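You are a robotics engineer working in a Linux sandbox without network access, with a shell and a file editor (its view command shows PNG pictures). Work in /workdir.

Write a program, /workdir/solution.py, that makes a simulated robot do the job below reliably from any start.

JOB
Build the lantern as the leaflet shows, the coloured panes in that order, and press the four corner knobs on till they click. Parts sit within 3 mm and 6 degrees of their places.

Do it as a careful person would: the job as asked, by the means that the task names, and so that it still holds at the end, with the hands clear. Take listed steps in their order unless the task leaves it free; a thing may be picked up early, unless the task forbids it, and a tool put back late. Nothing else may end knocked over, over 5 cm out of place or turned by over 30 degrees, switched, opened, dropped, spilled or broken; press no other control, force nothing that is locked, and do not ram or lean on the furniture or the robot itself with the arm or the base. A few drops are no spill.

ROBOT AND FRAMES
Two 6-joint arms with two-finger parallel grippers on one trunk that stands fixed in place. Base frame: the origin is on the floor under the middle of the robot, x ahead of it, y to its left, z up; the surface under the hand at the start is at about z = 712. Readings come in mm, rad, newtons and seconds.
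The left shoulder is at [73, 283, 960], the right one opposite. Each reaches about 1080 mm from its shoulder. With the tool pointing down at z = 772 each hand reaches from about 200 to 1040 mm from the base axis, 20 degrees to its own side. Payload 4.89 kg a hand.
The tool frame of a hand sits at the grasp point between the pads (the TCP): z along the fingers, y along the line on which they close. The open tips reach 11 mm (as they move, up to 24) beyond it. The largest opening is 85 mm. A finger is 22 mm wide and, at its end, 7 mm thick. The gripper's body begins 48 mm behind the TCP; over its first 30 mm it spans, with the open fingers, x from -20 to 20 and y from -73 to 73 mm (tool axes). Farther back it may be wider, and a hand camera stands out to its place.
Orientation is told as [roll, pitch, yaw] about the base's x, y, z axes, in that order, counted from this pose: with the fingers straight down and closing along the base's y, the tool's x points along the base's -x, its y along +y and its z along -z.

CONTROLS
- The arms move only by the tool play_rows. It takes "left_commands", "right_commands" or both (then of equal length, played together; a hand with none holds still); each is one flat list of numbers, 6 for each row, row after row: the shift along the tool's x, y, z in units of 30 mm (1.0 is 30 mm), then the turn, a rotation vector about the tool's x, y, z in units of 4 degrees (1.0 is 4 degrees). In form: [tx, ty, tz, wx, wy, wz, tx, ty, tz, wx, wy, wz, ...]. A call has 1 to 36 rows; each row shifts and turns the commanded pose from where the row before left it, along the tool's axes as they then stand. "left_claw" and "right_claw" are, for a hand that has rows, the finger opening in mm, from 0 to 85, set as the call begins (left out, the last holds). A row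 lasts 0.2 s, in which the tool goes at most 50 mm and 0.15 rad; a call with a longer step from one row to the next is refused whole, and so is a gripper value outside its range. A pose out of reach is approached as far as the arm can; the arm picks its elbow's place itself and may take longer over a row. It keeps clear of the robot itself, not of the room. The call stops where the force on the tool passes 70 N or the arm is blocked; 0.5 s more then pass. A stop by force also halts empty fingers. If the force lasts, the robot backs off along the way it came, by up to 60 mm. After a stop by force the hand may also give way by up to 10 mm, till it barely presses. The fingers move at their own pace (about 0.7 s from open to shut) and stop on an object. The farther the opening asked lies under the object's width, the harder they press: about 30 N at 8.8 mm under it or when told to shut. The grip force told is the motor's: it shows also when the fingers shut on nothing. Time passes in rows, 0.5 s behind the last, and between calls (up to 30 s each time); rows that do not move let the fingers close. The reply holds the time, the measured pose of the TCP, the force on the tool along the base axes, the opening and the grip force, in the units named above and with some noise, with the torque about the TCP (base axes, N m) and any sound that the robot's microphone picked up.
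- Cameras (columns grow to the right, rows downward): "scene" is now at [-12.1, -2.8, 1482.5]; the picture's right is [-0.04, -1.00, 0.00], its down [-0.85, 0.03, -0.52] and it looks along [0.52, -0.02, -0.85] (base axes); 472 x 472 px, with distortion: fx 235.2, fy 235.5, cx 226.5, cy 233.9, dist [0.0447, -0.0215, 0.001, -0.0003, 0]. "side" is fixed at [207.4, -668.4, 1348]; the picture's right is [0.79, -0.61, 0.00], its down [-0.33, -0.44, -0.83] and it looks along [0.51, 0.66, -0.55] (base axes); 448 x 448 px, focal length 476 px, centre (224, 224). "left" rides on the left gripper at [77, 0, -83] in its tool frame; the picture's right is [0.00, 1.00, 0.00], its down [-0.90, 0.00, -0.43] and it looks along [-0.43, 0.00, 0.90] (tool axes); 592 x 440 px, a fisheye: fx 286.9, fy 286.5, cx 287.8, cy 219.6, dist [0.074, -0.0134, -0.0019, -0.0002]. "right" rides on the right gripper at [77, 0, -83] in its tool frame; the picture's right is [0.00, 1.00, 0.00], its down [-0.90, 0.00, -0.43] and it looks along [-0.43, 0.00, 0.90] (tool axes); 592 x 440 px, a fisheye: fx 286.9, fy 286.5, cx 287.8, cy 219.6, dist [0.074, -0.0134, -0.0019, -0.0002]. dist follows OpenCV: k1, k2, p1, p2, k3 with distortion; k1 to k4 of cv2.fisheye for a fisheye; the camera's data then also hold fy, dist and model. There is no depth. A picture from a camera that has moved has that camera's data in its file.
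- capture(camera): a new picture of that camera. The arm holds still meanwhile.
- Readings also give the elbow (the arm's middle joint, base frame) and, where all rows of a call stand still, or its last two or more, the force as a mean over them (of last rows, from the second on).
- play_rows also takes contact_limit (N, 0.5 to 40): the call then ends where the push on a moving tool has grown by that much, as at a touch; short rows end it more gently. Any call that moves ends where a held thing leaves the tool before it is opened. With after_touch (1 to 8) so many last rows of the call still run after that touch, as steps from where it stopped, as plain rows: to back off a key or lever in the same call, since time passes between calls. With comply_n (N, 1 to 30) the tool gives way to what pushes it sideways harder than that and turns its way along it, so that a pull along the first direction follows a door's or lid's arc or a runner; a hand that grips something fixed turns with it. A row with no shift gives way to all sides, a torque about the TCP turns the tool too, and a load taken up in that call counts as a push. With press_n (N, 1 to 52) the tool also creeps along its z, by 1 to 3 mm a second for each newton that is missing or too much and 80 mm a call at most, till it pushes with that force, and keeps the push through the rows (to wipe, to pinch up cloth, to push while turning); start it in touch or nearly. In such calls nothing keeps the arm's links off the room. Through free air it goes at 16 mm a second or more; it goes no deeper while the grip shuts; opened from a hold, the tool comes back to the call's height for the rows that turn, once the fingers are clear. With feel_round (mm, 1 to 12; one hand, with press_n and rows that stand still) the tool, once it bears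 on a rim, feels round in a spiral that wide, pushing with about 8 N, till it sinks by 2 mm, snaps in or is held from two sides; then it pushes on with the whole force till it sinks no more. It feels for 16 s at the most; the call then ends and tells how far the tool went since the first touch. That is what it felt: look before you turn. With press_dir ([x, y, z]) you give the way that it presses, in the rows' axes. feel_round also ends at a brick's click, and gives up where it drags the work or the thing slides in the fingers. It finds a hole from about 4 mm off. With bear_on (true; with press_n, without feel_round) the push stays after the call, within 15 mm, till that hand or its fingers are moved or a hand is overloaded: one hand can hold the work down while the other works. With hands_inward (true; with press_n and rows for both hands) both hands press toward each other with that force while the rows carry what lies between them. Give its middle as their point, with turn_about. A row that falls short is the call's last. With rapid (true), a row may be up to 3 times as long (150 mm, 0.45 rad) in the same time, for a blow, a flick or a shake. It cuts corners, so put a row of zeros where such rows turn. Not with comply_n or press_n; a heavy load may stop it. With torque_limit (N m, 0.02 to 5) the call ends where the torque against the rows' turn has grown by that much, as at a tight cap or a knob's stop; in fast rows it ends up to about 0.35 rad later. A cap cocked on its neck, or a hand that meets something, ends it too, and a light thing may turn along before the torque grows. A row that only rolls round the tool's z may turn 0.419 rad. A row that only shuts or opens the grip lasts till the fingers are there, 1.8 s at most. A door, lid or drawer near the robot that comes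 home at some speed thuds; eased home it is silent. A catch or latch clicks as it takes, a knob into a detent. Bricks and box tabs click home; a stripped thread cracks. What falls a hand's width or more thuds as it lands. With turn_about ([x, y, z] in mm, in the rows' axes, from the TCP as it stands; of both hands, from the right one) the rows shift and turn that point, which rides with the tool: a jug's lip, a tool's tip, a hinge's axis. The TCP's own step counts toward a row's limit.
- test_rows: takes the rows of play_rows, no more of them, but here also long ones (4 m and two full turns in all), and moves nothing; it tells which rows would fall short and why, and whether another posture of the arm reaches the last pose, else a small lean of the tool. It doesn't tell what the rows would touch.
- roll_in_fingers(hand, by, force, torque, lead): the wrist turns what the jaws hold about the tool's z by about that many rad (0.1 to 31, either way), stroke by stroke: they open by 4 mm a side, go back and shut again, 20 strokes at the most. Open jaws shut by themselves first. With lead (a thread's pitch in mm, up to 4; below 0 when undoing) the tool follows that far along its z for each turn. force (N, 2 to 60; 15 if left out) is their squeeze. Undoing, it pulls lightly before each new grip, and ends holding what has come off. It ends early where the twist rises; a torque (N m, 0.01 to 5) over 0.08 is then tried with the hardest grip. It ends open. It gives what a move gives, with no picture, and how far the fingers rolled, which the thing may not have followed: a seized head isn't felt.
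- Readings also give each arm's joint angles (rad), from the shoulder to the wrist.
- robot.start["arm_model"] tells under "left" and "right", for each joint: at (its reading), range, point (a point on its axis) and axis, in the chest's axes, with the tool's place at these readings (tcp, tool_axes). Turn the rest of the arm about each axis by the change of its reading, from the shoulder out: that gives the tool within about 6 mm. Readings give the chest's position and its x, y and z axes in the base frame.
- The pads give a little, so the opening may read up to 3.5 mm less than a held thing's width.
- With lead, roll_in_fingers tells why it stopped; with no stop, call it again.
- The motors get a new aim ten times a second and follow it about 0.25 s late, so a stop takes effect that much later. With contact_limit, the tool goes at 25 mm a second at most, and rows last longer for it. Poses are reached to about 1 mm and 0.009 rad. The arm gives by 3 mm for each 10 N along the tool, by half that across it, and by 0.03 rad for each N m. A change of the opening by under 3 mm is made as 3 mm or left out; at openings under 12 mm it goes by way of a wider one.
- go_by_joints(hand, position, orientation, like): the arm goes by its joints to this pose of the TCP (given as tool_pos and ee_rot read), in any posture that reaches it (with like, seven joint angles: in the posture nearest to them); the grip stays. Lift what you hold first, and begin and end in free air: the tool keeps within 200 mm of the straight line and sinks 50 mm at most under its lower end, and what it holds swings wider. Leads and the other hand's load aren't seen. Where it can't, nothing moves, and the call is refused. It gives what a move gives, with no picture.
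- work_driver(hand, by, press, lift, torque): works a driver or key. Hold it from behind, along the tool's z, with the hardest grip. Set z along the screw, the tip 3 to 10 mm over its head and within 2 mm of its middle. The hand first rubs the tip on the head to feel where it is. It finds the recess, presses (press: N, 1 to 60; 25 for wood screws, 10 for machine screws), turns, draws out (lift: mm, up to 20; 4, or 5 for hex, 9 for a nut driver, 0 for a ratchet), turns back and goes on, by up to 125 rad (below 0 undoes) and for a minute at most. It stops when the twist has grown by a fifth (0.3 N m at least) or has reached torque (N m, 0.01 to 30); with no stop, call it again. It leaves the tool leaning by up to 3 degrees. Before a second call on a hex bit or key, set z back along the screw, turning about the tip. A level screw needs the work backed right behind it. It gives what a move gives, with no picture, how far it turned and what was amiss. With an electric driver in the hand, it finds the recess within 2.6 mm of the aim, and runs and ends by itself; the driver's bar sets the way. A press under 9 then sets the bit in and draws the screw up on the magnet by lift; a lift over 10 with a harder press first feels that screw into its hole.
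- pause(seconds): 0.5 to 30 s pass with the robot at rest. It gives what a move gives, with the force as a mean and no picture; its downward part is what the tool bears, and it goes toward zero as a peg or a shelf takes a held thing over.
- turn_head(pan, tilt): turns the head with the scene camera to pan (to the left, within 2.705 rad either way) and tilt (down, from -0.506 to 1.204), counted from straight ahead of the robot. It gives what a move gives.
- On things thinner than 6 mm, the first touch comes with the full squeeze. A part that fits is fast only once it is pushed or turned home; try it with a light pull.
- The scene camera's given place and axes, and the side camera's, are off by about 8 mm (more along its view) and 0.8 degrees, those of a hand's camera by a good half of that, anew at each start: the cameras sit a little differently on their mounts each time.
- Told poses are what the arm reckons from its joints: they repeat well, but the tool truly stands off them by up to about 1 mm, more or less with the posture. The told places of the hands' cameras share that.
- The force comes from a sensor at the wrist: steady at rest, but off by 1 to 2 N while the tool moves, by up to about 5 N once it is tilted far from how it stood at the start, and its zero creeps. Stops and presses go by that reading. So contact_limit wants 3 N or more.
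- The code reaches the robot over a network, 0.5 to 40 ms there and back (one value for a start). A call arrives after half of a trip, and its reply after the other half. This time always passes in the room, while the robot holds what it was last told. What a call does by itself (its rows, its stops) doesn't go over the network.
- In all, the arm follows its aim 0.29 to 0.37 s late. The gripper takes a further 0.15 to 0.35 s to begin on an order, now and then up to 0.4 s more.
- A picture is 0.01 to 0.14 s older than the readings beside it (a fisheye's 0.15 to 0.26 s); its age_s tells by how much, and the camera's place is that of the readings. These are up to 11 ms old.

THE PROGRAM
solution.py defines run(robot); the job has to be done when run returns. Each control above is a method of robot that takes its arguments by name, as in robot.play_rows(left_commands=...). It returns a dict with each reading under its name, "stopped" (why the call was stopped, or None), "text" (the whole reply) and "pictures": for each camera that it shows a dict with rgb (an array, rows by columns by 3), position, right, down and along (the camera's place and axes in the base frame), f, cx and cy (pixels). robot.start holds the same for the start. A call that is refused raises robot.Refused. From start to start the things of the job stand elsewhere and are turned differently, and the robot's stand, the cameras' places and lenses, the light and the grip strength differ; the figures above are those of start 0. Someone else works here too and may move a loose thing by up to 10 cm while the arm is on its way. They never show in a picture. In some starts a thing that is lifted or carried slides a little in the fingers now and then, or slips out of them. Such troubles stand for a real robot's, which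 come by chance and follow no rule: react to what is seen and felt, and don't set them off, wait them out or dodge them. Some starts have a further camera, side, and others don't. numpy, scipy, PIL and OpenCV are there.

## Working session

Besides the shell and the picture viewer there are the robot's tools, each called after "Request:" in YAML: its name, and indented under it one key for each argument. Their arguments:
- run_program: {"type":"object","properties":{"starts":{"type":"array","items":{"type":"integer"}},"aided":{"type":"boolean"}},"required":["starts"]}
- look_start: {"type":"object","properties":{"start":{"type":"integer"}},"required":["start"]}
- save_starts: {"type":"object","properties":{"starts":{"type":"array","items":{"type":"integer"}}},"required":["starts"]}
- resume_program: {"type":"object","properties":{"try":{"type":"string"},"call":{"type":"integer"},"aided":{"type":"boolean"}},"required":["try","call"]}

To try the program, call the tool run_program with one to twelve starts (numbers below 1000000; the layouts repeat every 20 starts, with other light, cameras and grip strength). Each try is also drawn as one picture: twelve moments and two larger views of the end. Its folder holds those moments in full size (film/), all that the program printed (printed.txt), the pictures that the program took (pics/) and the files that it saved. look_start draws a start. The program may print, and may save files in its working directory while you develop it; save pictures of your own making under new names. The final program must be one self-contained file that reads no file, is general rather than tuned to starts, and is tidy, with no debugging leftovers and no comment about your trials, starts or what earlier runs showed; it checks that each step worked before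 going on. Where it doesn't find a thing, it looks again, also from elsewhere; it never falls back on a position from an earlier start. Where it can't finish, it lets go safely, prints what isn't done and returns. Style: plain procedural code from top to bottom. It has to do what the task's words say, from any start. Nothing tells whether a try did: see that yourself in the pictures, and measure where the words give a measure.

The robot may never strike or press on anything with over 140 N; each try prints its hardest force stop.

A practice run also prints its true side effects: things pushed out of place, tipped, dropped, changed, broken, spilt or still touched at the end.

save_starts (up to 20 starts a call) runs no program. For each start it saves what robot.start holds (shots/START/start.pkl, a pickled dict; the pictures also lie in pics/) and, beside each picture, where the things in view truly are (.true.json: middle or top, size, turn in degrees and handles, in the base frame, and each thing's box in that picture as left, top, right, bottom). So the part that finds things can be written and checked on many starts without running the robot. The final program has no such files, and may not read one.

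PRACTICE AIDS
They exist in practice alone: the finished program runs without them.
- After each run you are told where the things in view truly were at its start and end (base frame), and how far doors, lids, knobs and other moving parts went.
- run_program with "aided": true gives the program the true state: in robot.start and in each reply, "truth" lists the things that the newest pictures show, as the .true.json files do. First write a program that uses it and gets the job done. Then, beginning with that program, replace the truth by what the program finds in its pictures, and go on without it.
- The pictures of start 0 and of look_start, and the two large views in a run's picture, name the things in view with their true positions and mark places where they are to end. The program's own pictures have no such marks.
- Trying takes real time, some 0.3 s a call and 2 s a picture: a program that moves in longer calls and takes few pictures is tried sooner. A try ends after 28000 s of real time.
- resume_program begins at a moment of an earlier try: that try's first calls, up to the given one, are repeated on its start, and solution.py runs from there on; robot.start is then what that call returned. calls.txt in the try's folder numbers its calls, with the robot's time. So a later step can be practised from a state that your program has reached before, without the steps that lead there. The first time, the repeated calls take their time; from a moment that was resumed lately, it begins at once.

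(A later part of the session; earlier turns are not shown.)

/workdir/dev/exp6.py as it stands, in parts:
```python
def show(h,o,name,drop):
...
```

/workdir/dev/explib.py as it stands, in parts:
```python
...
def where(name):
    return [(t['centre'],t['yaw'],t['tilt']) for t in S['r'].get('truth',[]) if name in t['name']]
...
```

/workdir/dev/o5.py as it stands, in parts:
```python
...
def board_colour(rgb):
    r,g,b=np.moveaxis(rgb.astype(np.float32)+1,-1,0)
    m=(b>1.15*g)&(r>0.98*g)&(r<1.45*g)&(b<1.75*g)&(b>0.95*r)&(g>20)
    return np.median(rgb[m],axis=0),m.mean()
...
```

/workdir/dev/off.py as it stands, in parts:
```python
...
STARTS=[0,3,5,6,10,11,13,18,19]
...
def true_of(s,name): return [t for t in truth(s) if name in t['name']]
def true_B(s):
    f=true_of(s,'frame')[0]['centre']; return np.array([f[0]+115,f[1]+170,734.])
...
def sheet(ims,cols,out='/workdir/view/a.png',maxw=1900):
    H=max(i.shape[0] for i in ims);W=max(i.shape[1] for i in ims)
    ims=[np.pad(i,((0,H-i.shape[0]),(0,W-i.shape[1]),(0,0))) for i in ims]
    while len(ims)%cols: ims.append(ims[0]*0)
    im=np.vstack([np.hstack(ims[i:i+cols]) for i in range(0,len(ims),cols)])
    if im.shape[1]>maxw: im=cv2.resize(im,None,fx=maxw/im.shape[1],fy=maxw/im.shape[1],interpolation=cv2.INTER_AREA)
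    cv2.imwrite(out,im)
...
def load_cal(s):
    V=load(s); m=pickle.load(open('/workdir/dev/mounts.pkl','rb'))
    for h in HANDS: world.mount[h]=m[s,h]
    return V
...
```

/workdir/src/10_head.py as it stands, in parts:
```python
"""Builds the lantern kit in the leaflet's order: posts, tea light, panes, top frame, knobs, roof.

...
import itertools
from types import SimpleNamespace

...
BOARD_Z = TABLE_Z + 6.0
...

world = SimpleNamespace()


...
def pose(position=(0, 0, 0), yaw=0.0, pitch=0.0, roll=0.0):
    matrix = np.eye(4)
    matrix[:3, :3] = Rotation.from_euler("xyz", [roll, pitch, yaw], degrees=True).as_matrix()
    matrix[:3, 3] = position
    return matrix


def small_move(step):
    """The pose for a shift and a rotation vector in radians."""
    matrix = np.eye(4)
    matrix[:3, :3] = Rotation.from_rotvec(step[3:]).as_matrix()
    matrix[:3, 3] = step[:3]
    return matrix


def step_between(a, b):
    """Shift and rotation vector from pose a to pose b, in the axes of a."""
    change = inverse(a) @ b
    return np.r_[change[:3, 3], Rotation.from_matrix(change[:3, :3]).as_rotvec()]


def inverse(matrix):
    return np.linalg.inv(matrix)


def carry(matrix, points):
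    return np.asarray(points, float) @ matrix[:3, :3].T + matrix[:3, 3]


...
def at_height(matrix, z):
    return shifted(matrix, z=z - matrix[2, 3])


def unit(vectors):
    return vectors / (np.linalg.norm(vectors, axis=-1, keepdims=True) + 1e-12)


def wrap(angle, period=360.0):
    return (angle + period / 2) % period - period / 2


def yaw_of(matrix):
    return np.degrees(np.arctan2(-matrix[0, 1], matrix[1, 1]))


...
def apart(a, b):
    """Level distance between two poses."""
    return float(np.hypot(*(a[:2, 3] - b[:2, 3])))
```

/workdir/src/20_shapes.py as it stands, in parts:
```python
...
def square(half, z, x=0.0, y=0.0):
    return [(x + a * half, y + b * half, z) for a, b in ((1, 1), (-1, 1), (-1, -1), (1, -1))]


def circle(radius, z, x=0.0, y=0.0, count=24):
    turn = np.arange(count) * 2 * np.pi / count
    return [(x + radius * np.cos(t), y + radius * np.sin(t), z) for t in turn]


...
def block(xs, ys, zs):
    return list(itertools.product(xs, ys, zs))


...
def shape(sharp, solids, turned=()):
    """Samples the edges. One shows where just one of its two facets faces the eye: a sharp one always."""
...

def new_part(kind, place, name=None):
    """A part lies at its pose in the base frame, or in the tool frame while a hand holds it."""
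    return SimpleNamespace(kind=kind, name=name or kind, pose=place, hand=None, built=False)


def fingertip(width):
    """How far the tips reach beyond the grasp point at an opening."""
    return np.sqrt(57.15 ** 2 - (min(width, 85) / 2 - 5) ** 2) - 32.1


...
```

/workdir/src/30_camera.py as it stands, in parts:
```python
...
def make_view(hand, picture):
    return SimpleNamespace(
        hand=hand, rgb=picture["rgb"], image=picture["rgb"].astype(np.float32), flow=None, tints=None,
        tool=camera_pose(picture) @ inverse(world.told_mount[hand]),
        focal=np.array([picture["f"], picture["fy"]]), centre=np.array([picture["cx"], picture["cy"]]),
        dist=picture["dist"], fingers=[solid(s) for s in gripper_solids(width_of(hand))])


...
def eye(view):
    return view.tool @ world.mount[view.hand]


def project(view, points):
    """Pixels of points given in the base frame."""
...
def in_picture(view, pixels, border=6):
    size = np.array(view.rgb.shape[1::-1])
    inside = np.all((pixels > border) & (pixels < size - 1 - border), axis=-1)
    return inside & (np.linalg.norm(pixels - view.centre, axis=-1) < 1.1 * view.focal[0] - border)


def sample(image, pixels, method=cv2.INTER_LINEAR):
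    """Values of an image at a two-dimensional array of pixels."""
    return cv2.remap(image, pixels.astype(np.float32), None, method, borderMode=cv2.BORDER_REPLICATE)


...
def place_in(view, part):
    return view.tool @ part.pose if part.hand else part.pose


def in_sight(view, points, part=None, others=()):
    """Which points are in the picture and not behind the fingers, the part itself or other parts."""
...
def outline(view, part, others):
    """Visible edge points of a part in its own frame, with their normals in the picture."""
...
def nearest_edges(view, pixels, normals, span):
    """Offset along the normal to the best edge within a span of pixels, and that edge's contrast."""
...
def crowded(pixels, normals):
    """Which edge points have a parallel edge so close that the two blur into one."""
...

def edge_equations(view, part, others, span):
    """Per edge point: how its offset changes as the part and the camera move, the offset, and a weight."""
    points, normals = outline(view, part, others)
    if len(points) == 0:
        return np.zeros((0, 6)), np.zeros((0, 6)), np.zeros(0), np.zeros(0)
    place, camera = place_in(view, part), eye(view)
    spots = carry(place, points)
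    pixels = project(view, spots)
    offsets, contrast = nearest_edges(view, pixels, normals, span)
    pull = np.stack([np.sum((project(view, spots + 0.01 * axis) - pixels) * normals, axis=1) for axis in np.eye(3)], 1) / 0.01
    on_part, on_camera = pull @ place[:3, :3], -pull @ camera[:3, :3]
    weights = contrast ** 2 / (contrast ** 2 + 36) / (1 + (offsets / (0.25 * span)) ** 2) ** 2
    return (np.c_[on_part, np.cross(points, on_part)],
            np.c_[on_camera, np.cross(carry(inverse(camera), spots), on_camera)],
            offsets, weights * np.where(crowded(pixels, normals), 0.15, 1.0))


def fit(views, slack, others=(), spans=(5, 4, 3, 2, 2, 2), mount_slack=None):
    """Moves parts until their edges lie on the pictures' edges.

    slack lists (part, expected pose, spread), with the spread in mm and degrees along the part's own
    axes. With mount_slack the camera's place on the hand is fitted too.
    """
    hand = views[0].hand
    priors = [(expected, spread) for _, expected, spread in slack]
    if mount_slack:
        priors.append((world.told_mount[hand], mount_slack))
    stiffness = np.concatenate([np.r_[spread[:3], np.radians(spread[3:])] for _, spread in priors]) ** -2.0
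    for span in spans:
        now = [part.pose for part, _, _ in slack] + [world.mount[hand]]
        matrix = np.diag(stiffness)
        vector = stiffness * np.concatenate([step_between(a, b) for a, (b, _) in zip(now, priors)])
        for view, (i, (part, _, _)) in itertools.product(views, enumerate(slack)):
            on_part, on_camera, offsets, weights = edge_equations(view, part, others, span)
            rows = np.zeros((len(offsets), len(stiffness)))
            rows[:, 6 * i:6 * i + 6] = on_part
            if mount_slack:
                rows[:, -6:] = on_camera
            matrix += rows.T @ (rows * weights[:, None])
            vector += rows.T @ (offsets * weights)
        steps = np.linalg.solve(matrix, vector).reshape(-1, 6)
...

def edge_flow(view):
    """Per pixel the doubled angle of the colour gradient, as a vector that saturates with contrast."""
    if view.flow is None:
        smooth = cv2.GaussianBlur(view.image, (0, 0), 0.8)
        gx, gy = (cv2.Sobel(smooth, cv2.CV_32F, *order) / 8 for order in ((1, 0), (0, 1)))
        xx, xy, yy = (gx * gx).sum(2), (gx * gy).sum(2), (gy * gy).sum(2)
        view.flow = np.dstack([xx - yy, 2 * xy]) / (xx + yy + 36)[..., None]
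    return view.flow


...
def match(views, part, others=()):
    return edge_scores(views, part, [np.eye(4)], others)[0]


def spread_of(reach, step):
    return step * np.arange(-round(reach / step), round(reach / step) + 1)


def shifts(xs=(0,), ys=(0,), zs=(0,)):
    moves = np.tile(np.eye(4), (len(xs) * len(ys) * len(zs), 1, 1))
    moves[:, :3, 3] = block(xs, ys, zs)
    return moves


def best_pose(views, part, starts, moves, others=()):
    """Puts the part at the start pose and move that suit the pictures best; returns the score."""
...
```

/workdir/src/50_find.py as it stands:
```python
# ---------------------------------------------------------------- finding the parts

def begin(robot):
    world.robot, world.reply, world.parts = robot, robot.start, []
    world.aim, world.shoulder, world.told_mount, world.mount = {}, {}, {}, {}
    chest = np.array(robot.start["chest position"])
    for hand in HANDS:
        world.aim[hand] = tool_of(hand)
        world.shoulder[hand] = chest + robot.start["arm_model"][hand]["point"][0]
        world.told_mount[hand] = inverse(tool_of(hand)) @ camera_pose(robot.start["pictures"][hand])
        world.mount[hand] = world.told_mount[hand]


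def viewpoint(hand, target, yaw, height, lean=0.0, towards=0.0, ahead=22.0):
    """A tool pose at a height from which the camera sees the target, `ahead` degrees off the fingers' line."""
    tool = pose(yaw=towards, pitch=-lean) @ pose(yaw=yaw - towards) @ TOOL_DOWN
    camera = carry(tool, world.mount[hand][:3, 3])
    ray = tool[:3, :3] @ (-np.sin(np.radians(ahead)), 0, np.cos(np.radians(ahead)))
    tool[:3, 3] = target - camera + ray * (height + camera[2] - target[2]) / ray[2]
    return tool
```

View /workdir/view/a.png

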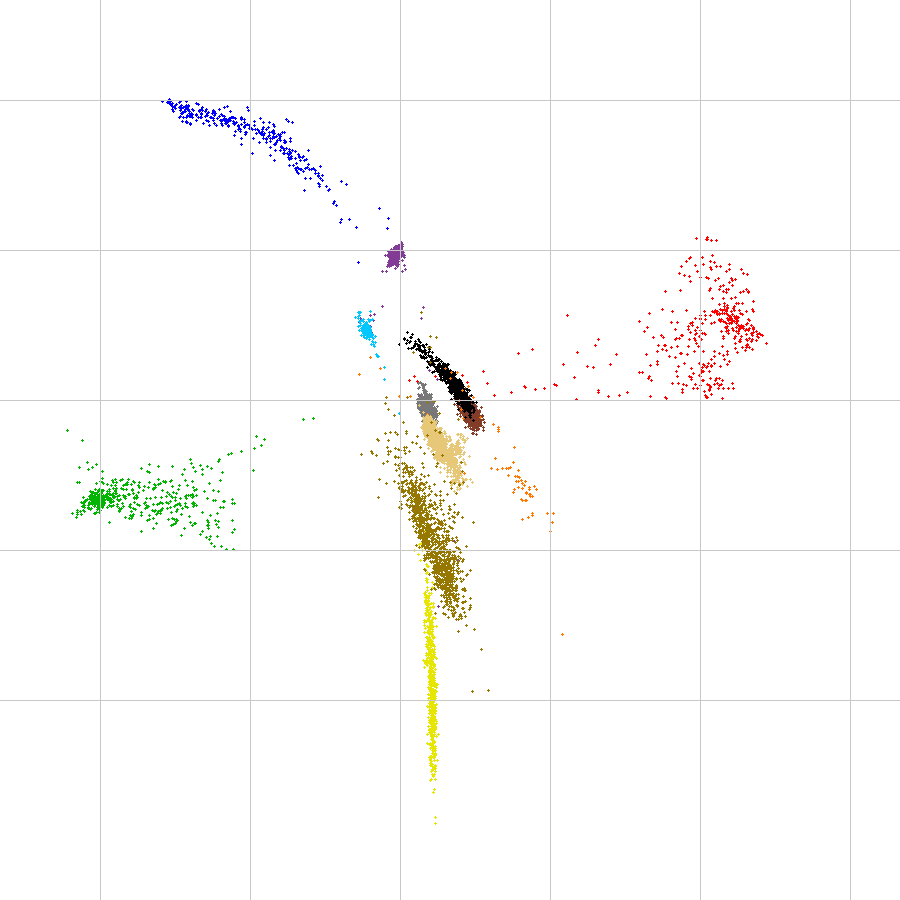

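```bash
cd /workdir && python3 - <<'EOF'
s=open('src/30_camera.py').read()
s=s.replace("flow=None, tints=None,","flow=None, hues=None,")
a=s.index("def edge_equations");b=s.index("def edge_flow")
s=s[:a]+'''def edge_equations(view, part, others, span):
    """The part's edge points, how their offsets in the picture change as they move, the offsets and weights."""
    points, normals = outline(view, part, others)
    spots = carry(place_in(view, part), points)
    if len(spots) == 0:
        return spots, spots, np.zeros(0), np.zeros(0)
    pixels = project(view, spots)
    offsets, contrast = nearest_edges(view, pixels, normals, span)
    pulls = np.stack([np.sum((project(view, spots + 0.01 * axis) - pixels) * normals, axis=1) / 0.01 for axis in np.eye(3)], 1)
    weights = contrast ** 2 / (contrast ** 2 + 36) / (1 + (offsets / (0.25 * span)) ** 2) ** 2
    return spots, pulls, offsets, weights * np.where(crowded(pixels, normals), 0.15, 1.0)


def levers(frame, spots, pulls):
    local = pulls @ frame[:3, :3]
    return np.c_[local, np.cross(carry(inverse(frame), spots), local)]


def loose(parts, spread, expected=None, pivot=np.eye(4)):
    """A rigid group for fit(): its first part is expected at a pose, give or take a spread.

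    The spread is in mm and degrees along the axes of the pivot, a frame that rides on that part.
    """
    expected = parts[0].pose if expected is None else expected
    return SimpleNamespace(parts=parts, expected=expected @ pivot, pivot=pivot, spread=np.r_[spread[:3], np.radians(spread[3:])])


def move_together(parts, new_pose):
    change = new_pose @ inverse(parts[0].pose)
    for part in parts:
        part.pose = change @ part.pose


def fit(views, groups, others=(), spans=(5, 4, 3, 2, 2, 2), mount_too=False):
    """Moves groups of parts, and the camera on its mount if asked, until their edges lie on the pictures'."""
    hand = views[0].hand
    spreads = [group.spread for group in groups] + [MOUNT_SPREAD] * mount_too
    stiffness = np.concatenate(spreads) ** -2.0
    for span in spans:
        strain = [step_between(group.parts[0].pose @ group.pivot, group.expected) for group in groups]
        strain += [step_between(world.mount[hand], world.told_mount[hand])] * mount_too
        matrix, vector = np.diag(stiffness), stiffness * np.concatenate(strain)
        for view, (i, group) in itertools.product(views, enumerate(groups)):
            for part in group.parts:
                spots, pulls, offsets, weights = edge_equations(view, part, others, span)
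                rows = np.zeros((len(spots), len(stiffness)))
                rows[:, 6 * i:6 * i + 6] = levers(place_in(view, group.parts[0]) @ group.pivot, spots, pulls)
                if mount_too:
                    rows[:, -6:] = -levers(eye(view), spots, pulls)
                matrix += rows.T @ (rows * weights[:, None])
                vector += rows.T @ (offsets * weights)
        steps = np.linalg.solve(matrix, vector).reshape(-1, 6)
        for group, step in zip(groups, steps):
            move_together(group.parts, group.parts[0].pose @ group.pivot @ small_move(step) @ inverse(group.pivot))
        if mount_too:
            world.mount[hand] = world.mount[hand] @ small_move(steps[-1])


'''+s[b:]
open('src/30_camera.py','w').write(s)
s=open('src/10_head.py').read()
s=s.replace("\nworld = Simple","MOUNT_SPREAD = np.r_[4.0, 4.0, 7.0, np.radians([1.0, 1.0, 1.0])]\n\nworld = Simple")
open('src/10_head.py','w').write(s)

s=open('src/20_shapes.py').read()
a=s.index("def new_part");b=s.index("def fingertip")
s=s[:a]+'''def new_part(name, place):
    """A part lies at its pose in the base frame, or in the tool frame while a hand holds it."""
    return SimpleNamespace(name=name, kind=name.split()[-1], pose=place, hand=None, built=False)


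'''+s[b:]
open('src/20_shapes.py','w').write(s)

s=open('src/50_find.py').read()
s=s.replace("world.mount = {}, {}, {}, {}","world.mount, world.board_colour = {}, {}, {}, {}, {}")
s+='''# Ranges of log(red / green), log(blue / green) and log(green), all relative to the purple board.
TINTS = {
    "board": ((-0.09, 0.08), (-0.13, 0.12), (-0.8, 0.7)),
    "base": ((0.15, 0.32), (-0.66, -0.33), (-0.6, 0.35)),
    "frame": ((0.12, 0.32), (-0.64, -0.30), (-0.6, 0.35)),
    "post": ((0.05, 0.28), (-0.85, -0.56), (-0.9, 1.0)),
    "knob": ((-0.08, 0.32), (-1.6, -0.74), (-0.9, 1.5)),
    "light": ((-0.22, -0.03), (-0.40, -0.14), (0.45, 2.0)),
    "roof": ((0.29, 0.70), (-1.3, -0.52), (-0.8, 1.5)),
    "red pane": ((0.62, 3.0), (-0.7, 0.3), (-1.8, 1.0)),
    "green pane": ((-3.0, -0.4), (-1.3, -0.45), (-0.8, 1.5)),
    "blue pane": ((-3.0, -0.2), (0.14, 2.0), (-1.2, 1.2)),
    "yellow pane": ((-0.05, 0.26), (-3.0, -1.05), (-0.2, 1.5)),
}

# Per kind: the height of its origin above what it stands on, heights at which its colour shows, the least and
# largest size of that patch from above, the turns worth trying, and points inside it that have its colour.
LOOKS = {
    "base": (16, (16,), (100, 170), range(0, 1), block((-36, -26, 26, 36), (-36, -18, 0, 18, 36), (0,))),
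    "frame": (8, (17,), (80, 160), range(0, 1), square(36, 9) + square(52, 9) + circle(45, 9, count=4) + circle(40, 9, count=12)),
    "post": (12, (30, 50, 70, 90), (6, 50), range(0, 360, 90), block((-5, 5), (-5, 5), (15, 30, 45, 60, 75, 88))),
    "pane": (0, (25, 75), (50, 130), range(0, 1), block((-34, -26, 26, 34), (0,), (28, 45, 62, 80))),
    "roof": (6, (14, 20), (20, 110), range(0, 90, 6), circle(26, 7, count=12) + circle(18, 14, count=12)),
    "light": (0, (10, 17), (20, 60), range(0, 1), circle(13, 17, count=12) + circle(10, 12, count=6)),
    "knob": (0, (8, 13), (6, 36), range(0, 1), circle(5, 11, count=8) + circle(3, 14, count=4)),
}
KIT = {"base": 1, "frame": 1, "blue pane": 1, "green pane": 1, "yellow pane": 1, "red pane": 1,
       "post": 4, "roof": 1, "light": 1, "knob": 4}
CELL = 2.0


def tint(view, name):
    """A mask of the pixels that have a part's colour."""
    if view.hues is None:
        logs = np.log(cv2.GaussianBlur(view.image, (0, 0), 0.9) + 4)
        red, green, blue = logs.transpose(2, 0, 1)
        purple = ((red + blue) / 2 - green > 0.1) & (np.abs(blue - red - 0.06) < 0.2) & (green > 3.5)
        if purple.sum() > 3000:
            world.board_colour[view.hand] = np.median(logs[purple], axis=0)
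        red, green, blue = (logs - world.board_colour.get(view.hand, np.log([94, 82, 100]))).transpose(2, 0, 1)
        view.hues = np.dstack([red - green, blue - green, green])
    low, high = np.array(TINTS[name]).T
    return np.all((view.hues > low) & (view.hues < high), axis=2).astype(np.float32)


def tint_share(views, part, others=()):
    """How much of what should be seen of a part has its colour."""
    hits = []
    for view in views:
        spots = carry(place_in(view, part), LOOKS[part.kind][4])
        spots = spots[in_sight(view, spots, None, [other for other in others if other is not part])]
        if len(spots):
            hits.extend(sample(tint(view, part.name), project(view, spots)[None])[0])
    return float(np.sum(hits)) / max(len(hits), 6)


def free_of_fingers(view):
    mask = np.ones(view.rgb.shape[:2], np.float32)
    for piece in view.fingers:
        hull = cv2.convexHull(project(view, carry(view.tool, piece.corners)).astype(np.int32))
        cv2.fillConvexPoly(mask, hull, 0)
    return mask


def patches(views, name, heights, area, share=0.6):
    """Rectangles (middle, length, yaw) round the places above which the pictures show a colour."""
    grid = np.stack(np.meshgrid(*(np.arange(low, high, CELL) for low, high in area), [0.0], indexing="ij"), -1)[:, :, 0]
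    hits, seen = 0.0, 0.0
    for view in views:
        mask, free = tint(view, name), free_of_fingers(view)
        for height in heights:
            spots = grid + (0, 0, BOARD_Z + height)
            pixels = project(view, spots)
            weight = sample(free, pixels) * in_picture(view, pixels) * unit(eye(view)[:3, 3] - spots)[..., 2] ** 3
            hits, seen = hits + weight * sample(mask, pixels), seen + weight
    blobs = (cv2.blur(hits / (seen + 0.03 * len(heights)), (2, 2)) > share).astype(np.uint8)
    blobs = cv2.morphologyEx(blobs, cv2.MORPH_CLOSE, np.ones((3, 3), np.uint8))
    found = []
    for contour in sorted(cv2.findContours(blobs, cv2.RETR_EXTERNAL, cv2.CHAIN_APPROX_SIMPLE)[0], key=cv2.contourArea, reverse=True):
        corners = cv2.boxPoints(cv2.minAreaRect(contour))[:, ::-1] * CELL + grid[0, 0, :2]
        side = max(corners[1] - corners[0], corners[2] - corners[1], key=np.linalg.norm)
        found.append((corners.mean(axis=0), np.linalg.norm(side) + CELL, np.degrees(np.arctan2(side[1], side[0]))))
    return found


def evidence(views, part):
    """How surely the pictures show a part at its pose, from edges and colour; about 0.3 and up is there."""
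    return match(views, part, world.parts) * min(1.0, tint_share(views, part, world.parts) / 0.45)


def home_in(views, part, turns, reach):
    """Finds a part that lies within some reach of its pose; returns the evidence."""
    start, step = part.pose, max(1.5, reach / 6)
    lifts = (-6, -3, 0) if part.kind in ("knob", "light", "roof") else (0,)
    best_pose(views, part, [start @ pose(yaw=turn) for turn in turns],
              shifts(spread_of(reach, step), spread_of(reach, step), lifts), world.parts)
    tilt = {"light": 12, "roof": 8, "knob": 3, "pane": 2}.get(part.kind, 1)
    fit(views, [loose([part], (5, 5, 2, tilt, tilt, 5))], world.parts)
    return evidence(views, part)


def find(views, name, area):
    """Adds to the known parts those of a name that are still missing and that the pictures show."""
    kind = name.split()[-1]
    foot, heights, (least, most), turns, _ = LOOKS[kind]
    found = []
    for middle, size, yaw in [patch for patch in patches(views, name, heights, area) if least <= patch[1] <= most][:14]:
        yaw = {"pane": yaw, "base": wrap(yaw, 90), "frame": wrap(yaw, 90), "post": world.board_yaw}.get(kind, 0.0)
        part = new_part(name, pose((*middle, BOARD_Z + foot), yaw))
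        near = [view for view in views if in_sight(view, carry(part.pose, LOOKS[kind][4])).mean() > 0.4]
        near = sorted(near, key=lambda view: np.linalg.norm(eye(view)[:3, 3] - part.pose[:3, 3]))[:3]
        if near:
            found.append((home_in(near, part, turns, 24 if kind == "roof" else 9), part))
    for score, part in sorted(found, key=lambda item: -item[0]):
        same = [other for other in world.parts if other.name == name]
        DEBUG.append((name, score, part))
        if score > 0.25 and len(same) < KIT[name] and all(other.hand or apart(other.pose, part.pose) > 16 for other in same):
            world.parts.append(part)


DEBUG = []
'''
open('src/50_find.py','w').write(s)
EOF
cd dev && cat > o6.py <<'EOF'
from off import *
OFF=dict(base=8,frame=-4.5,post=-48.5,pane=-45,roof=-20,light=-18,knob=-10)
for s in [int(a) for a in sys.argv[1:]] or STARTS:
    V=load_cal(s);B=true_B(s);world.board_yaw=0
    vs=[V[k] for k in('s0','s1','s2','s3','left0','right0')]
    area=((B[0]-330,B[0]+160),(B[1]-520,B[1]+520))
    t=time.time();DEBUG.clear();o=[]
    for n in KIT:
        find(vs,n,area)
        key=n.replace(' pane',' resin').replace('base','lantern base').replace('light','tea light').replace('post','lantern post')
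        tr=true_of(s,key) or [dict(centre=B-[0,0,8],yaw=0,tilt=0)]
        got=[p for p in world.parts if p.name==n]
        err=[min(np.linalg.norm(carry(p.pose,(0,0,-OFF[p.kind]))-t_['centre']) for t_ in tr) for p in got]
        o.append(f"{n.split()[0]} "+' '.join(f"{sc:.2f}"+('' if any(p is g for g in got) else 'x') for m,sc,p in DEBUG if m==n and sc>.12)+f" e{max(err+[0]):.1f}"+(' MISSING' if len(got)<KIT[n] else ''))
    print(s,f'{time.time()-t:.0f}s','|'.join(o),[int(round(yaw_of(p.pose))) for p in sorted([p for p in world.parts if p.kind=='post'],key=lambda p:p.pose[0,3])])
EOF
python3 o6.py
```

```text
0 6s base 0.77 0.30x e1.1|frame 0.79 0.20x e1.4|blue 0.56 e1.9|green 0.54 e1.7|yellow 0.72 e1.5|red 0.54 e1.2|post 0.64 0.61 0.28 0.21x e27.3 MISSING|roof 0.67 0.14x e0.8|light 0.81 0.18x e2.1|knob 0.74 0.74 0.71 0.40 0.33x e4.0 [90, -1, 3]
3 6s base 0.75 0.32x e2.1|frame 0.80 0.18x e1.8|blue 0.59 e1.6|green 0.58 e1.2|yellow 0.69 e1.5|red 0.63 e1.8|post 0.64 0.58 0.34 e30.5 MISSING|roof 0.71 0.14x e2.1|light 0.79 e1.3|knob 0.55 0.54 0.54 0.45 0.33x e16.7 [91, -90, 1]
5 6s base 0.80 0.33x e0.9|frame 0.75 e1.8|blue 0.67 e2.9|green 0.51 e1.6|yellow 0.62 e2.2|red 0.48 e2.2|post 0.64 0.53 e2.6 MISSING|roof 0.37 0.15x e3.1|light 0.82 0.15x e0.5|knob 0.78 0.74 0.63 0.63 e2.9 [89, 89]
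6 6s base 0.73 0.31x e1.3|frame 0.60 0.14x e1.1|blue 0.49 e3.7|green 0.42 e3.2|yellow 0.58 e3.3|red 0.45 e5.6|post 0.56 0.52 e2.1 MISSING|roof 0.57 0.12x e4.4|light 0.77 e1.5|knob 0.72 0.66 0.65 0.65 0.36x e3.6 [-93, 0]
10 6s base 0.71 0.27x e0.9|frame 0.64 0.17x e1.3|blue 0.59 e2.7|green 0.52 e1.5|yellow 0.67 e0.7|red 0.49 e2.7|post 0.61 0.58 0.27 0.18x e40.1 MISSING|roof 0.45 0.16x e2.9|light 0.76 e1.3|knob 0.75 0.67 0.56 0.40 e3.3 [0, 1, -3]
11 6s base 0.75 0.26x e1.5|frame 0.63 0.22x e1.4|blue 0.52 e2.4|green 0.43 e3.7|yellow 0.57 e3.0|red 0.47 e3.8|post 0.60 0.53 0.31 0.22x 0.20x e40.1 MISSING|roof 0.55 0.15x e2.9|light 0.77 e1.4|knob 0.66 0.60 0.45 0.45 0.32x e3.8 [1, -91, -93]
13 7s base 0.78 0.31x e1.0|frame 0.68 0.21x e1.2|blue 0.68 e1.6|green 0.57 e1.7|yellow 0.70 e1.8|red 0.51 e1.8|post 0.66 0.60 0.20x 0.17x e1.5 MISSING|roof 0.61 0.14x e1.8|light 0.71 0.13x e0.7|knob 0.71 0.69 0.45 0.39 e3.6 [91, -1]
18 6s base 0.78 0.27x e0.8|frame 0.69 0.20x e1.3|blue 0.54 e1.9|green 0.52 e1.5|yellow 0.70 e1.9|red 0.53 e2.3|post 0.65 0.60 e1.2 MISSING|roof 0.61 0.13x e2.3|light 0.81 e0.4|knob 0.72 0.71 0.70 0.68 0.35x e2.1 [89, 1]
19 8s base 0.65 0.26x e1.8|frame 0.57 0.20x e1.3|blue 0.51 e3.3|green 0.40 e3.3|yellow 0.58 e2.5|red 0.42 e3.9|post 0.50 0.50 e3.8 MISSING|roof 0.58 e3.1|light 0.77 0.14x e1.7|knob 0.64 0.44 0.34 0.33 0.31x e6.0 [-90, 1]
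```

```bash
cd /workdir/dev && cat > o7.py <<'EOF'
from off import *
ims=[]
for s in (5,19):
    V=load_cal(s);B=true_B(s);world.board_yaw=0
    for k in('s1','s2'):
        v=V[k];im=v.rgb[:,:,::-1].copy();m=tint(v,'post')>0
        im[m]=im[m]*.5+np.array([0,127,0]);m=tint(v,'knob')>0;im[m]=(255,0,255)
        ims.append(cv2.resize(np.ascontiguousarray(im[::-1,::-1][100:380,100:500]),None,fx=2,fy=2))
    print([(np.round(p[0]-B[:2]),round(p[1])) for p in patches([V[k] for k in('s0','s1','s2','s3','left0','right0')],'post',(30,50,70,90),((B[0]-330,B[0]+160),(B[1]-520,B[1]+520)))][:12])
sheet(ims,2)
EOF
python3 o7.py
```

```text
[(array([ 87., 331.]), 68), (array([ 77., 266.]), 57), (array([ -4., 260.]), 30), (array([ -3., 330.]), 32)]
[(array([ 86., 314.]), 144), (array([ 25., 398.]), 74), (array([ -3., 260.]), 28), (array([ -2., 330.]), 34), (array([ 39., 453.]), 24), (array([-16.,   9.]), 23), (array([-13., 398.]), 14), (array([ 60., 398.]), 11), (array([ 29., 436.]), 14), (array([ 51., 448.]), 8), (array([ 48., 434.]), 10), (array([-16., 423.]), 19)]
```

View /workdir/view/a.png

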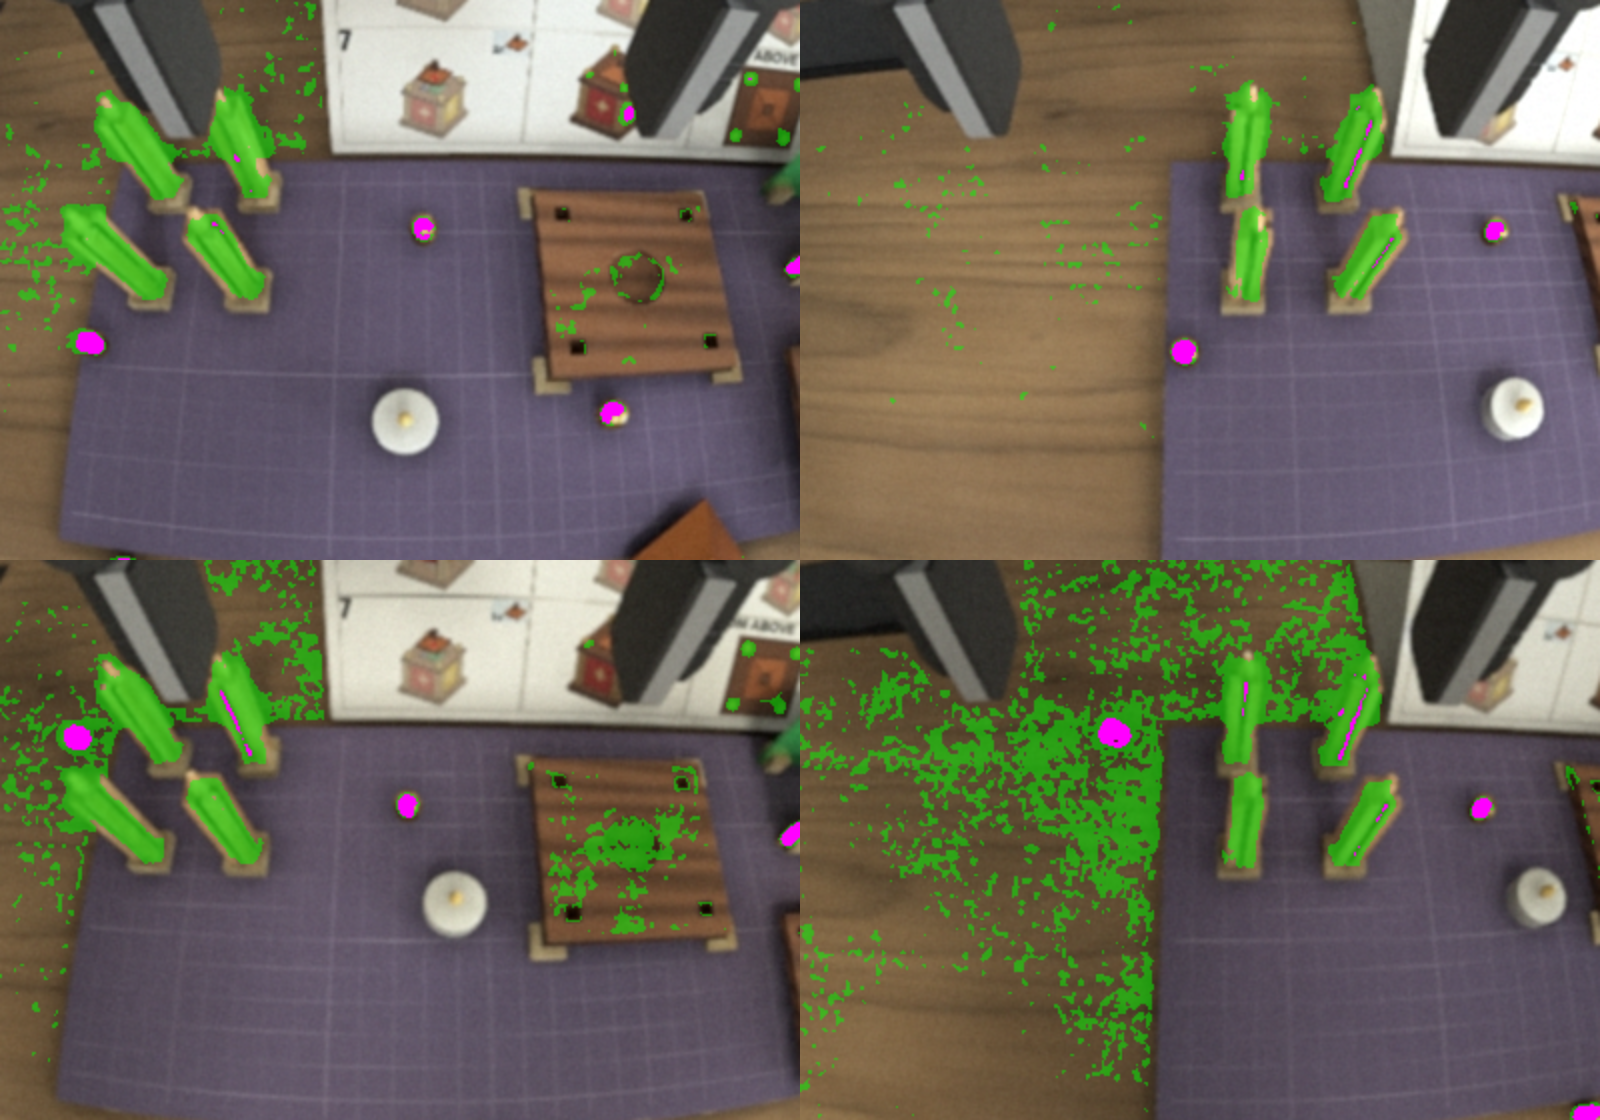

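```bash
cd /workdir && python3 - <<'EOF'
s=open('src/50_find.py').read()
a=s.index("def patches(");b=s.index("def evidence(")
s=s[:a]+'''def patches(views, name, heights, area, share=0.6):
    """Rectangles round the places above which the pictures show a colour, the largest first.

    The area to search and each rectangle are a pose with the half sizes along its x and y.
    """
    place, half = area
    cells = np.stack(np.meshgrid(*(np.arange(-h, h, CELL) for h in half), [0.0], indexing="ij"), -1)[:, :, 0]
    grid = carry(at_height(place, BOARD_Z), cells)
    hits, seen = 0.0, 0.0
    for view in views:
        mask, free = tint(view, name), free_of_fingers(view)
        for height in heights:
            spots = grid + (0, 0, height)
            pixels = project(view, spots)
            weight = sample(free, pixels) * in_picture(view, pixels) * unit(eye(view)[:3, 3] - spots)[..., 2] ** 3
            hits, seen = hits + weight * sample(mask, pixels), seen + weight
    blobs = (cv2.blur(hits / (seen + 0.01 * len(heights)), (3, 3)) > share).astype(np.uint8)
    blobs = cv2.morphologyEx(blobs, cv2.MORPH_CLOSE, np.ones((3, 3), np.uint8))
    found = []
    for contour in sorted(cv2.findContours(blobs, cv2.RETR_EXTERNAL, cv2.CHAIN_APPROX_SIMPLE)[0], key=cv2.contourArea, reverse=True):
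        corners = cv2.boxPoints(cv2.minAreaRect(contour))[:, ::-1] * CELL - half
        short, long = sorted((corners[1] - corners[0], corners[2] - corners[1]), key=np.linalg.norm)
        middle = place @ pose((*corners.mean(axis=0), 0), np.degrees(np.arctan2(long[1], long[0])))
        found.append((at_height(middle, BOARD_Z), (np.linalg.norm([long, short], axis=1) + CELL) / 2))
    return found


def turn_to_grooves(views, post):
    """Turns a post's pose by quarter turns until its grooves lie where the pictures show dark stripes."""
    faces = [post.pose @ pose(yaw=quarter) for quarter in (0, 90, 180, 270)]
    striped = []
    for face in faces:
        marks = []
        for view in views:
            spots = carry(face, block((-9.1,), (-5.5, 0, 5.5), range(8, 90, 6)))
            seen = in_sight(view, spots, post, world.parts).reshape(3, -1).all(axis=0)
            left, middle, right = np.log(sample(view.image, project(view, spots)[None]).sum(axis=2) + 12).reshape(3, -1)
            breadth = np.linalg.norm(np.subtract(*project(view, carry(face, [(-9, -9, 50), (-9, 9, 50)]))))
            if seen.sum() > 3 and breadth > 6:
                marks.append(min(breadth / 12, 1) * np.clip(np.median((np.minimum(left, right) - middle)[seen]) - 0.05, -0.08, 0.12))
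        striped.append(sum(marks))
    post.pose = faces[int(np.argmax(striped + np.roll(striped, -1)))]
    DEBUG2.append(np.round(striped, 2))


'''+s[b:]
a=s.index("def find(");b=s.index("    for score, part in sorted(found")
s=s[:a]+'''def find(views, name, area):
    """Adds to the known parts those of a name that are still missing and that the pictures show."""
    kind = name.split()[-1]
    foot, heights, share, size, turns, core = LOOKS[kind]
    found = []
    for place, half in [patch for patch in patches(views, name, heights, area, share) if 0.3 < 2 * patch[1][0] / size < 3.2][:12]:
        yaw = yaw_of(place) if kind == "pane" else wrap(yaw_of(place if kind in ("base", "frame") else area[0]), 90)
        part = new_part(name, pose(place[:3, 3] + (0, 0, foot), yaw))
        near = [view for view in views if in_sight(view, carry(part.pose, core)).mean() > 0.4]
        near = sorted(near, key=lambda view: np.linalg.norm(eye(view)[:3, 3] - part.pose[:3, 3]))[:3]
        if near:
            found.append((home_in(near, part, turns, min(8 + abs(half[0] - size / 2), 26)), part))
'''+s[b:]
s=s.replace("DEBUG = []","DEBUG, DEBUG2 = [], []")
s=s.replace("max(1.5, reach / 6)","max(1.5, reach / 9)")
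a=s.index("# Per kind:");b=s.index("KIT =")
s=s[:a]+'''# Per kind: the height of its origin above the board, heights at which its colour shows and in what share of the
# pictures, its length, the turns worth trying, and points inside it that have its colour.
LOOKS = {
    "base": (16, (16,), 0.6, 130, (0,), block((-36, -26, 26, 36), (-36, -18, 0, 18, 36), (0,))),
    "frame": (8, (17,), 0.5, 120, (0,), square(36, 9) + square(54, 9) + circle(40, 9, count=12)),
    "post": (12, (22, 34, 50, 80), 0.8, 18, (0,), block((-5, 5), (-5, 5), (15, 30, 45, 60, 75, 88))),
    "pane": (0, (25, 75), 0.6, 85, (0,), block((-34, -26, 26, 34), (0,), (28, 45, 62, 80))),
    "roof": (6, (14, 20), 0.5, 66, range(0, 90, 6), circle(26, 7, count=12) + circle(18, 14, count=12)),
    "light": (0, (10, 17), 0.5, 38, (0,), circle(13, 17, count=12) + circle(10, 12, count=6)),
    "knob": (0, (6, 12), 0.4, 17, (0,), circle(5, 11, count=8) + circle(3, 14, count=4)),
}
'''+s[b:]
open('src/50_find.py','w').write(s)
s=open('dev/o6.py').read()
s=s.replace("area=((B[0]-330,B[0]+160),(B[1]-520,B[1]+520))","area=(pose(B+[-85,0,0]),np.array([245,520]));board=patches(vs,'board',(0,),area)[0];print(P(board[0])-np.r_[B,0,0,0],board[1]);DEBUG2.clear()")
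s=s.replace("        find(vs,n,area)","        find(vs,n,(board[0],board[1]-8) if n=='post' else area)\n        if n=='post': [turn_to_grooves(vs,p) for p in world.parts if p.kind=='post']")
s+="    print('   ',*DEBUG2)\n"
open('dev/o6.py','w').write(s)
EOF
cd dev; python3 o6.py
```

```text
[-38.83   0.07 -16.     0.     0.    89.82] [379.02 139.34]Traceback (most recent call last):
  File "/workdir/dev/o6.py", line 9, in <module>
    find(vs,n,(board[0],board[1]-8) if n=='post' else area)
    ~~~~^^^^^^^^^^^^^^^^^^^^^^^^^^^^^^^^^^^^^^^^^^^^^^^^^^^
  File "/workdir/src/50_find.py", line 159, in find
    found.append((home_in(near, part, turns, min(8 + abs(half[0] - size / 2), 26)), part))
                  ~~~~~~~^^^^^^^^^^^^^^^^^^^^^^^^^^^^^^^^^^^^^^^^^^^^^^^^^^^^^^^^^
  File "/workdir/src/50_find.py", line 145, in home_in
    return evidence(views, part)
  File "/workdir/src/50_find.py", line 134, in evidence
    return match(views, part, world.parts) * min(1.0, tint_share(views, part, world.parts) / 0.45)
                                                      ~~~~~~~~~~^^^^^^^^^^^^^^^^^^^^^^^^^^
  File "/workdir/src/50_find.py", line 72, in tint_share
    spots = carry(place_in(view, part), LOOKS[part.kind][4])
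  File "/workdir/src/10_head.py", line 60, in carry
    return np.asarray(points, float) @ matrix[:3, :3].T + matrix[:3, 3]
           ~~~~~~~~~~~~~~~~~~~~~~~~~~^~~~~~~~~~~~~~~~~~
ValueError: matmul: Input operand 1 has a mismatch in its core dimension 0, with gufunc signature (n?,k),(k,m?)->(n?,m?) (size 3 is different from 1)
```

```bash
cd /workdir && python3 - <<'EOF'
s=open('src/50_find.py').read()
a=s.index("# Per kind:");b=s.index("KIT =")
s=s[:a]+'''# foot: its origin's height above the board; heights and share: where and how surely its colour shows from above;
# size: its length; core: points inside it that have its colour.
Looks = namedtuple("Looks", "foot heights share size core")
LOOKS = {
    "base": Looks(16, (16,), 0.6, 130, block((-36, -26, 26, 36), (-36, -18, 0, 18, 36), (0,))),
    "frame": Looks(8, (17,), 0.5, 120, square(36, 9) + square(54, 9) + circle(40, 9, count=12)),
    "post": Looks(12, (22, 34, 50, 80), 0.8, 18, block((-5, 5), (-5, 5), (15, 30, 45, 60, 75, 88))),
    "pane": Looks(0, (25, 75), 0.6, 85, block((-34, -26, 26, 34), (0,), (28, 45, 62, 80))),
    "roof": Looks(6, (14, 20), 0.5, 66, circle(26, 7, count=12) + circle(18, 14, count=12)),
    "light": Looks(0, (10, 17), 0.5, 38, circle(13, 17, count=12) + circle(10, 12, count=6)),
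    "knob": Looks(0, (6, 12), 0.4, 17, circle(5, 11, count=8) + circle(3, 14, count=4)),
}
'''+s[b:]
s=s.replace("LOOKS[part.kind][4]","LOOKS[part.kind].core").replace("foot, heights, share, size, turns, core = LOOKS[kind]","foot, heights, share, size, core = LOOKS[kind]")
s=s.replace("def home_in(views, part, turns, reach):","def home_in(views, part, reach):").replace("home_in(near, part, turns,","home_in(near, part,")
s=s.replace("""    best_pose(views, part, [start @""","""    turns = range(0, 90, 6) if part.kind == "roof" else (0,)
    best_pose(views, part, [start @""")
open('src/50_find.py','w').write(s)
s=open('src/10_head.py').read()
s=s.replace("from types import","from collections import namedtuple\nfrom types import")
open('src/10_head.py','w').write(s)
EOF
cd dev; python3 o6.py
```

```text
[-38.83   0.07 -16.     0.     0.    89.82] [379.02 139.34]
0 7s base 0.77 0.30x e1.0|frame 0.79 0.33x e1.3|blue 0.55 e1.8|green 0.57 e1.3|yellow 0.71 e1.5|red 0.49 0.20x e1.5|post 0.61 0.61 0.51 0.50 0.34x e1.2|roof 0.67 0.14x e0.6|light 0.80 0.17x e2.1|knob 0.74 0.74 0.72 0.43 0.33x e3.2 [0, -1, -90, -91]
    [ 0.19  0.24  0.   -0.08] [ 0.04  0.47  0.   -0.08] [ 0.55 -0.36  0.    0.04] [ 0.27 -0.31  0.   -0.08]
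[-39.  -1. -16.   0.   0.  90.] [378. 140.]
3 7s base 0.75 0.31x e2.0|frame 0.80 0.17x e1.8|blue 0.59 e1.7|green 0.58 0.14x e1.2|yellow 0.68 e2.2|red 0.64 e1.7|post 0.63 0.59 0.55 0.54 e1.7|roof 0.71 0.14x e2.1|light 0.79 e1.4|knob 0.57 0.56 0.54 0.43 0.33x e2.2 [2, -1, -88, -91]
    [ 0.18  0.51  0.   -0.07] [ 0.19  0.24  0.   -0.08] [ 0.44 -0.32  0.    0.03] [ 0.31 -0.27  0.   -0.08]
[-38.3    0.38 -16.     0.     0.    90.17] [379.02 139.81]
5 7s base 0.80 0.33x e0.8|frame 0.75 e1.9|blue 0.67 e3.0|green 0.50 0.15x e2.6|yellow 0.60 e1.5|red 0.46 0.25x e1.7|post 0.58 0.55 0.54 0.52 0.45x e3.1|roof 0.38 0.16x e2.7|light 0.82 0.17x 0.14x e0.6|knob 0.75 0.74 0.63 0.61 0.37x e6.5 [-2, 91, -92, -90]
    [-0.02  0.4   0.   -0.08] [ 0.55 -0.26  0.    0.08] [ 0.39 -0.31  0.   -0.07] [ 0.2   0.24  0.   -0.08]
[-39.76  -0.09 -16.     0.     0.    89.81] [378.89 140.4 ]
6 7s base 0.73 0.30x e1.2|frame 0.60 0.19x e1.1|blue 0.53 e4.1|green 0.44 0.13x e3.1|yellow 0.58 e4.4|red 0.45 e5.2|post 0.56 0.54 0.51 0.44 e4.8|roof 0.54 e5.3|light 0.77 0.14x 0.12x e1.2|knob 0.72 0.68 0.65 0.64 0.36x e4.3 [0, -90, -1, -94]
    [ 0.03 -0.09  0.   -0.07] [ 0.08 -0.04  0.   -0.08] [ 0.21  0.04  0.   -0.08] [ 0.05 -0.38  0.   -0.01]
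[-40.23   1.03 -16.     0.     0.    89.78] [378.11 139.62]
10 7s base 0.71 0.25x e0.6|frame 0.64 0.32x e1.3|blue 0.58 e3.2|green 0.52 e1.6|yellow 0.63 e1.8|red 0.48 0.18x e2.2|post 0.61 0.58 0.51 0.51 e2.6|roof 0.42 0.15x e4.2|light 0.75 e1.1|knob 0.75 0.64 0.55 0.42 0.36x e3.1 [0, 1, -91, -91]
    [ 0.03  0.49  0.   -0.08] [ 0.19  0.24  0.   -0.08] [ 0.5  -0.38  0.    0.12] [ 0.24 -0.31  0.   -0.08]
[-38.39   0.15 -16.     0.     0.    89.68] [379.07 140.68]
11 8s base 0.75 0.26x e1.5|frame 0.63 e0.8|blue 0.48 e2.7|green 0.41 0.16x e3.6|yellow 0.57 e3.4|red 0.46 0.20x e3.7|post 0.60 0.52 0.47 0.46 0.41x 0.22x e2.6|roof 0.55 0.13x e2.8|light 0.75 e3.2|knob 0.62 0.60 0.44 0.43 0.34x e6.5 [1, -1, -89, -2]
    [ 0.1   0.01  0.   -0.08] [ 0.21  0.04  0.   -0.08] [ 0.22 -0.37  0.    0.12] [ 0.2   0.    0.   -0.08]
[-40.   0. -16.   0.   0.  90.] [379. 139.]
13 7s base 0.79 0.31x e1.2|frame 0.68 0.20x e1.2|blue 0.68 e1.6|green 0.58 e1.5|yellow 0.70 e1.8|red 0.53 0.18x e1.6|post 0.64 0.60 0.53 0.52 e1.8|roof 0.60 0.16x e1.9|light 0.71 0.18x 0.13x e0.7|knob 0.74 0.71 0.51 0.42 0.42x e7.1 [0, -1, -89, -92]
    [ 0.07  0.46  0.   -0.08] [ 0.19  0.24  0.   -0.08] [ 0.22 -0.31  0.   -0.08] [ 0.37 -0.38  0.    0.08]
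[-40.42  -0.05 -16.     0.     0.    89.83] [378.86 139.63]
18 7s base 0.78 0.27x e0.8|frame 0.69 0.21x e1.3|blue 0.54 e1.9|green 0.53 0.16x e1.5|yellow 0.70 e1.8|red 0.46 0.24x e3.1|post 0.64 0.60 0.54 0.53 0.43x 0.25x e1.7|roof 0.59 0.15x e1.9|light 0.80 e0.6|knob 0.72 0.70 0.70 0.68 0.36x e2.6 [1, 1, -91, -92]
    [ 0.05  0.44  0.   -0.08] [ 0.19  0.24  0.   -0.08] [ 0.32 -0.31  0.   -0.08] [ 0.46 -0.35  0.    0.08]
[-39.69  -0.05 -16.     0.     0.    89.82] [379.09 140.46]
19 7s base 0.65 0.24x e1.8|frame 0.60 0.23x e0.8|blue 0.51 e3.4|green 0.39 e2.9|yellow 0.57 e3.6|red 0.41 0.18x e3.8|post 0.52 0.49 0.47 0.41x 0.40 e5.1|roof 0.56 0.15x e3.4|light 0.78 0.13x e1.2|knob 0.63 0.45 0.36 0.31 0.29x e214.7 [-1, 0, -88, -89]
    [ 0.19  0.08  0.   -0.08] [ 0.14  0.04  0.   -0.08] [ 0.02 -0.31  0.   -0.08] [ 0.22 -0.36  0.   -0.01]
```

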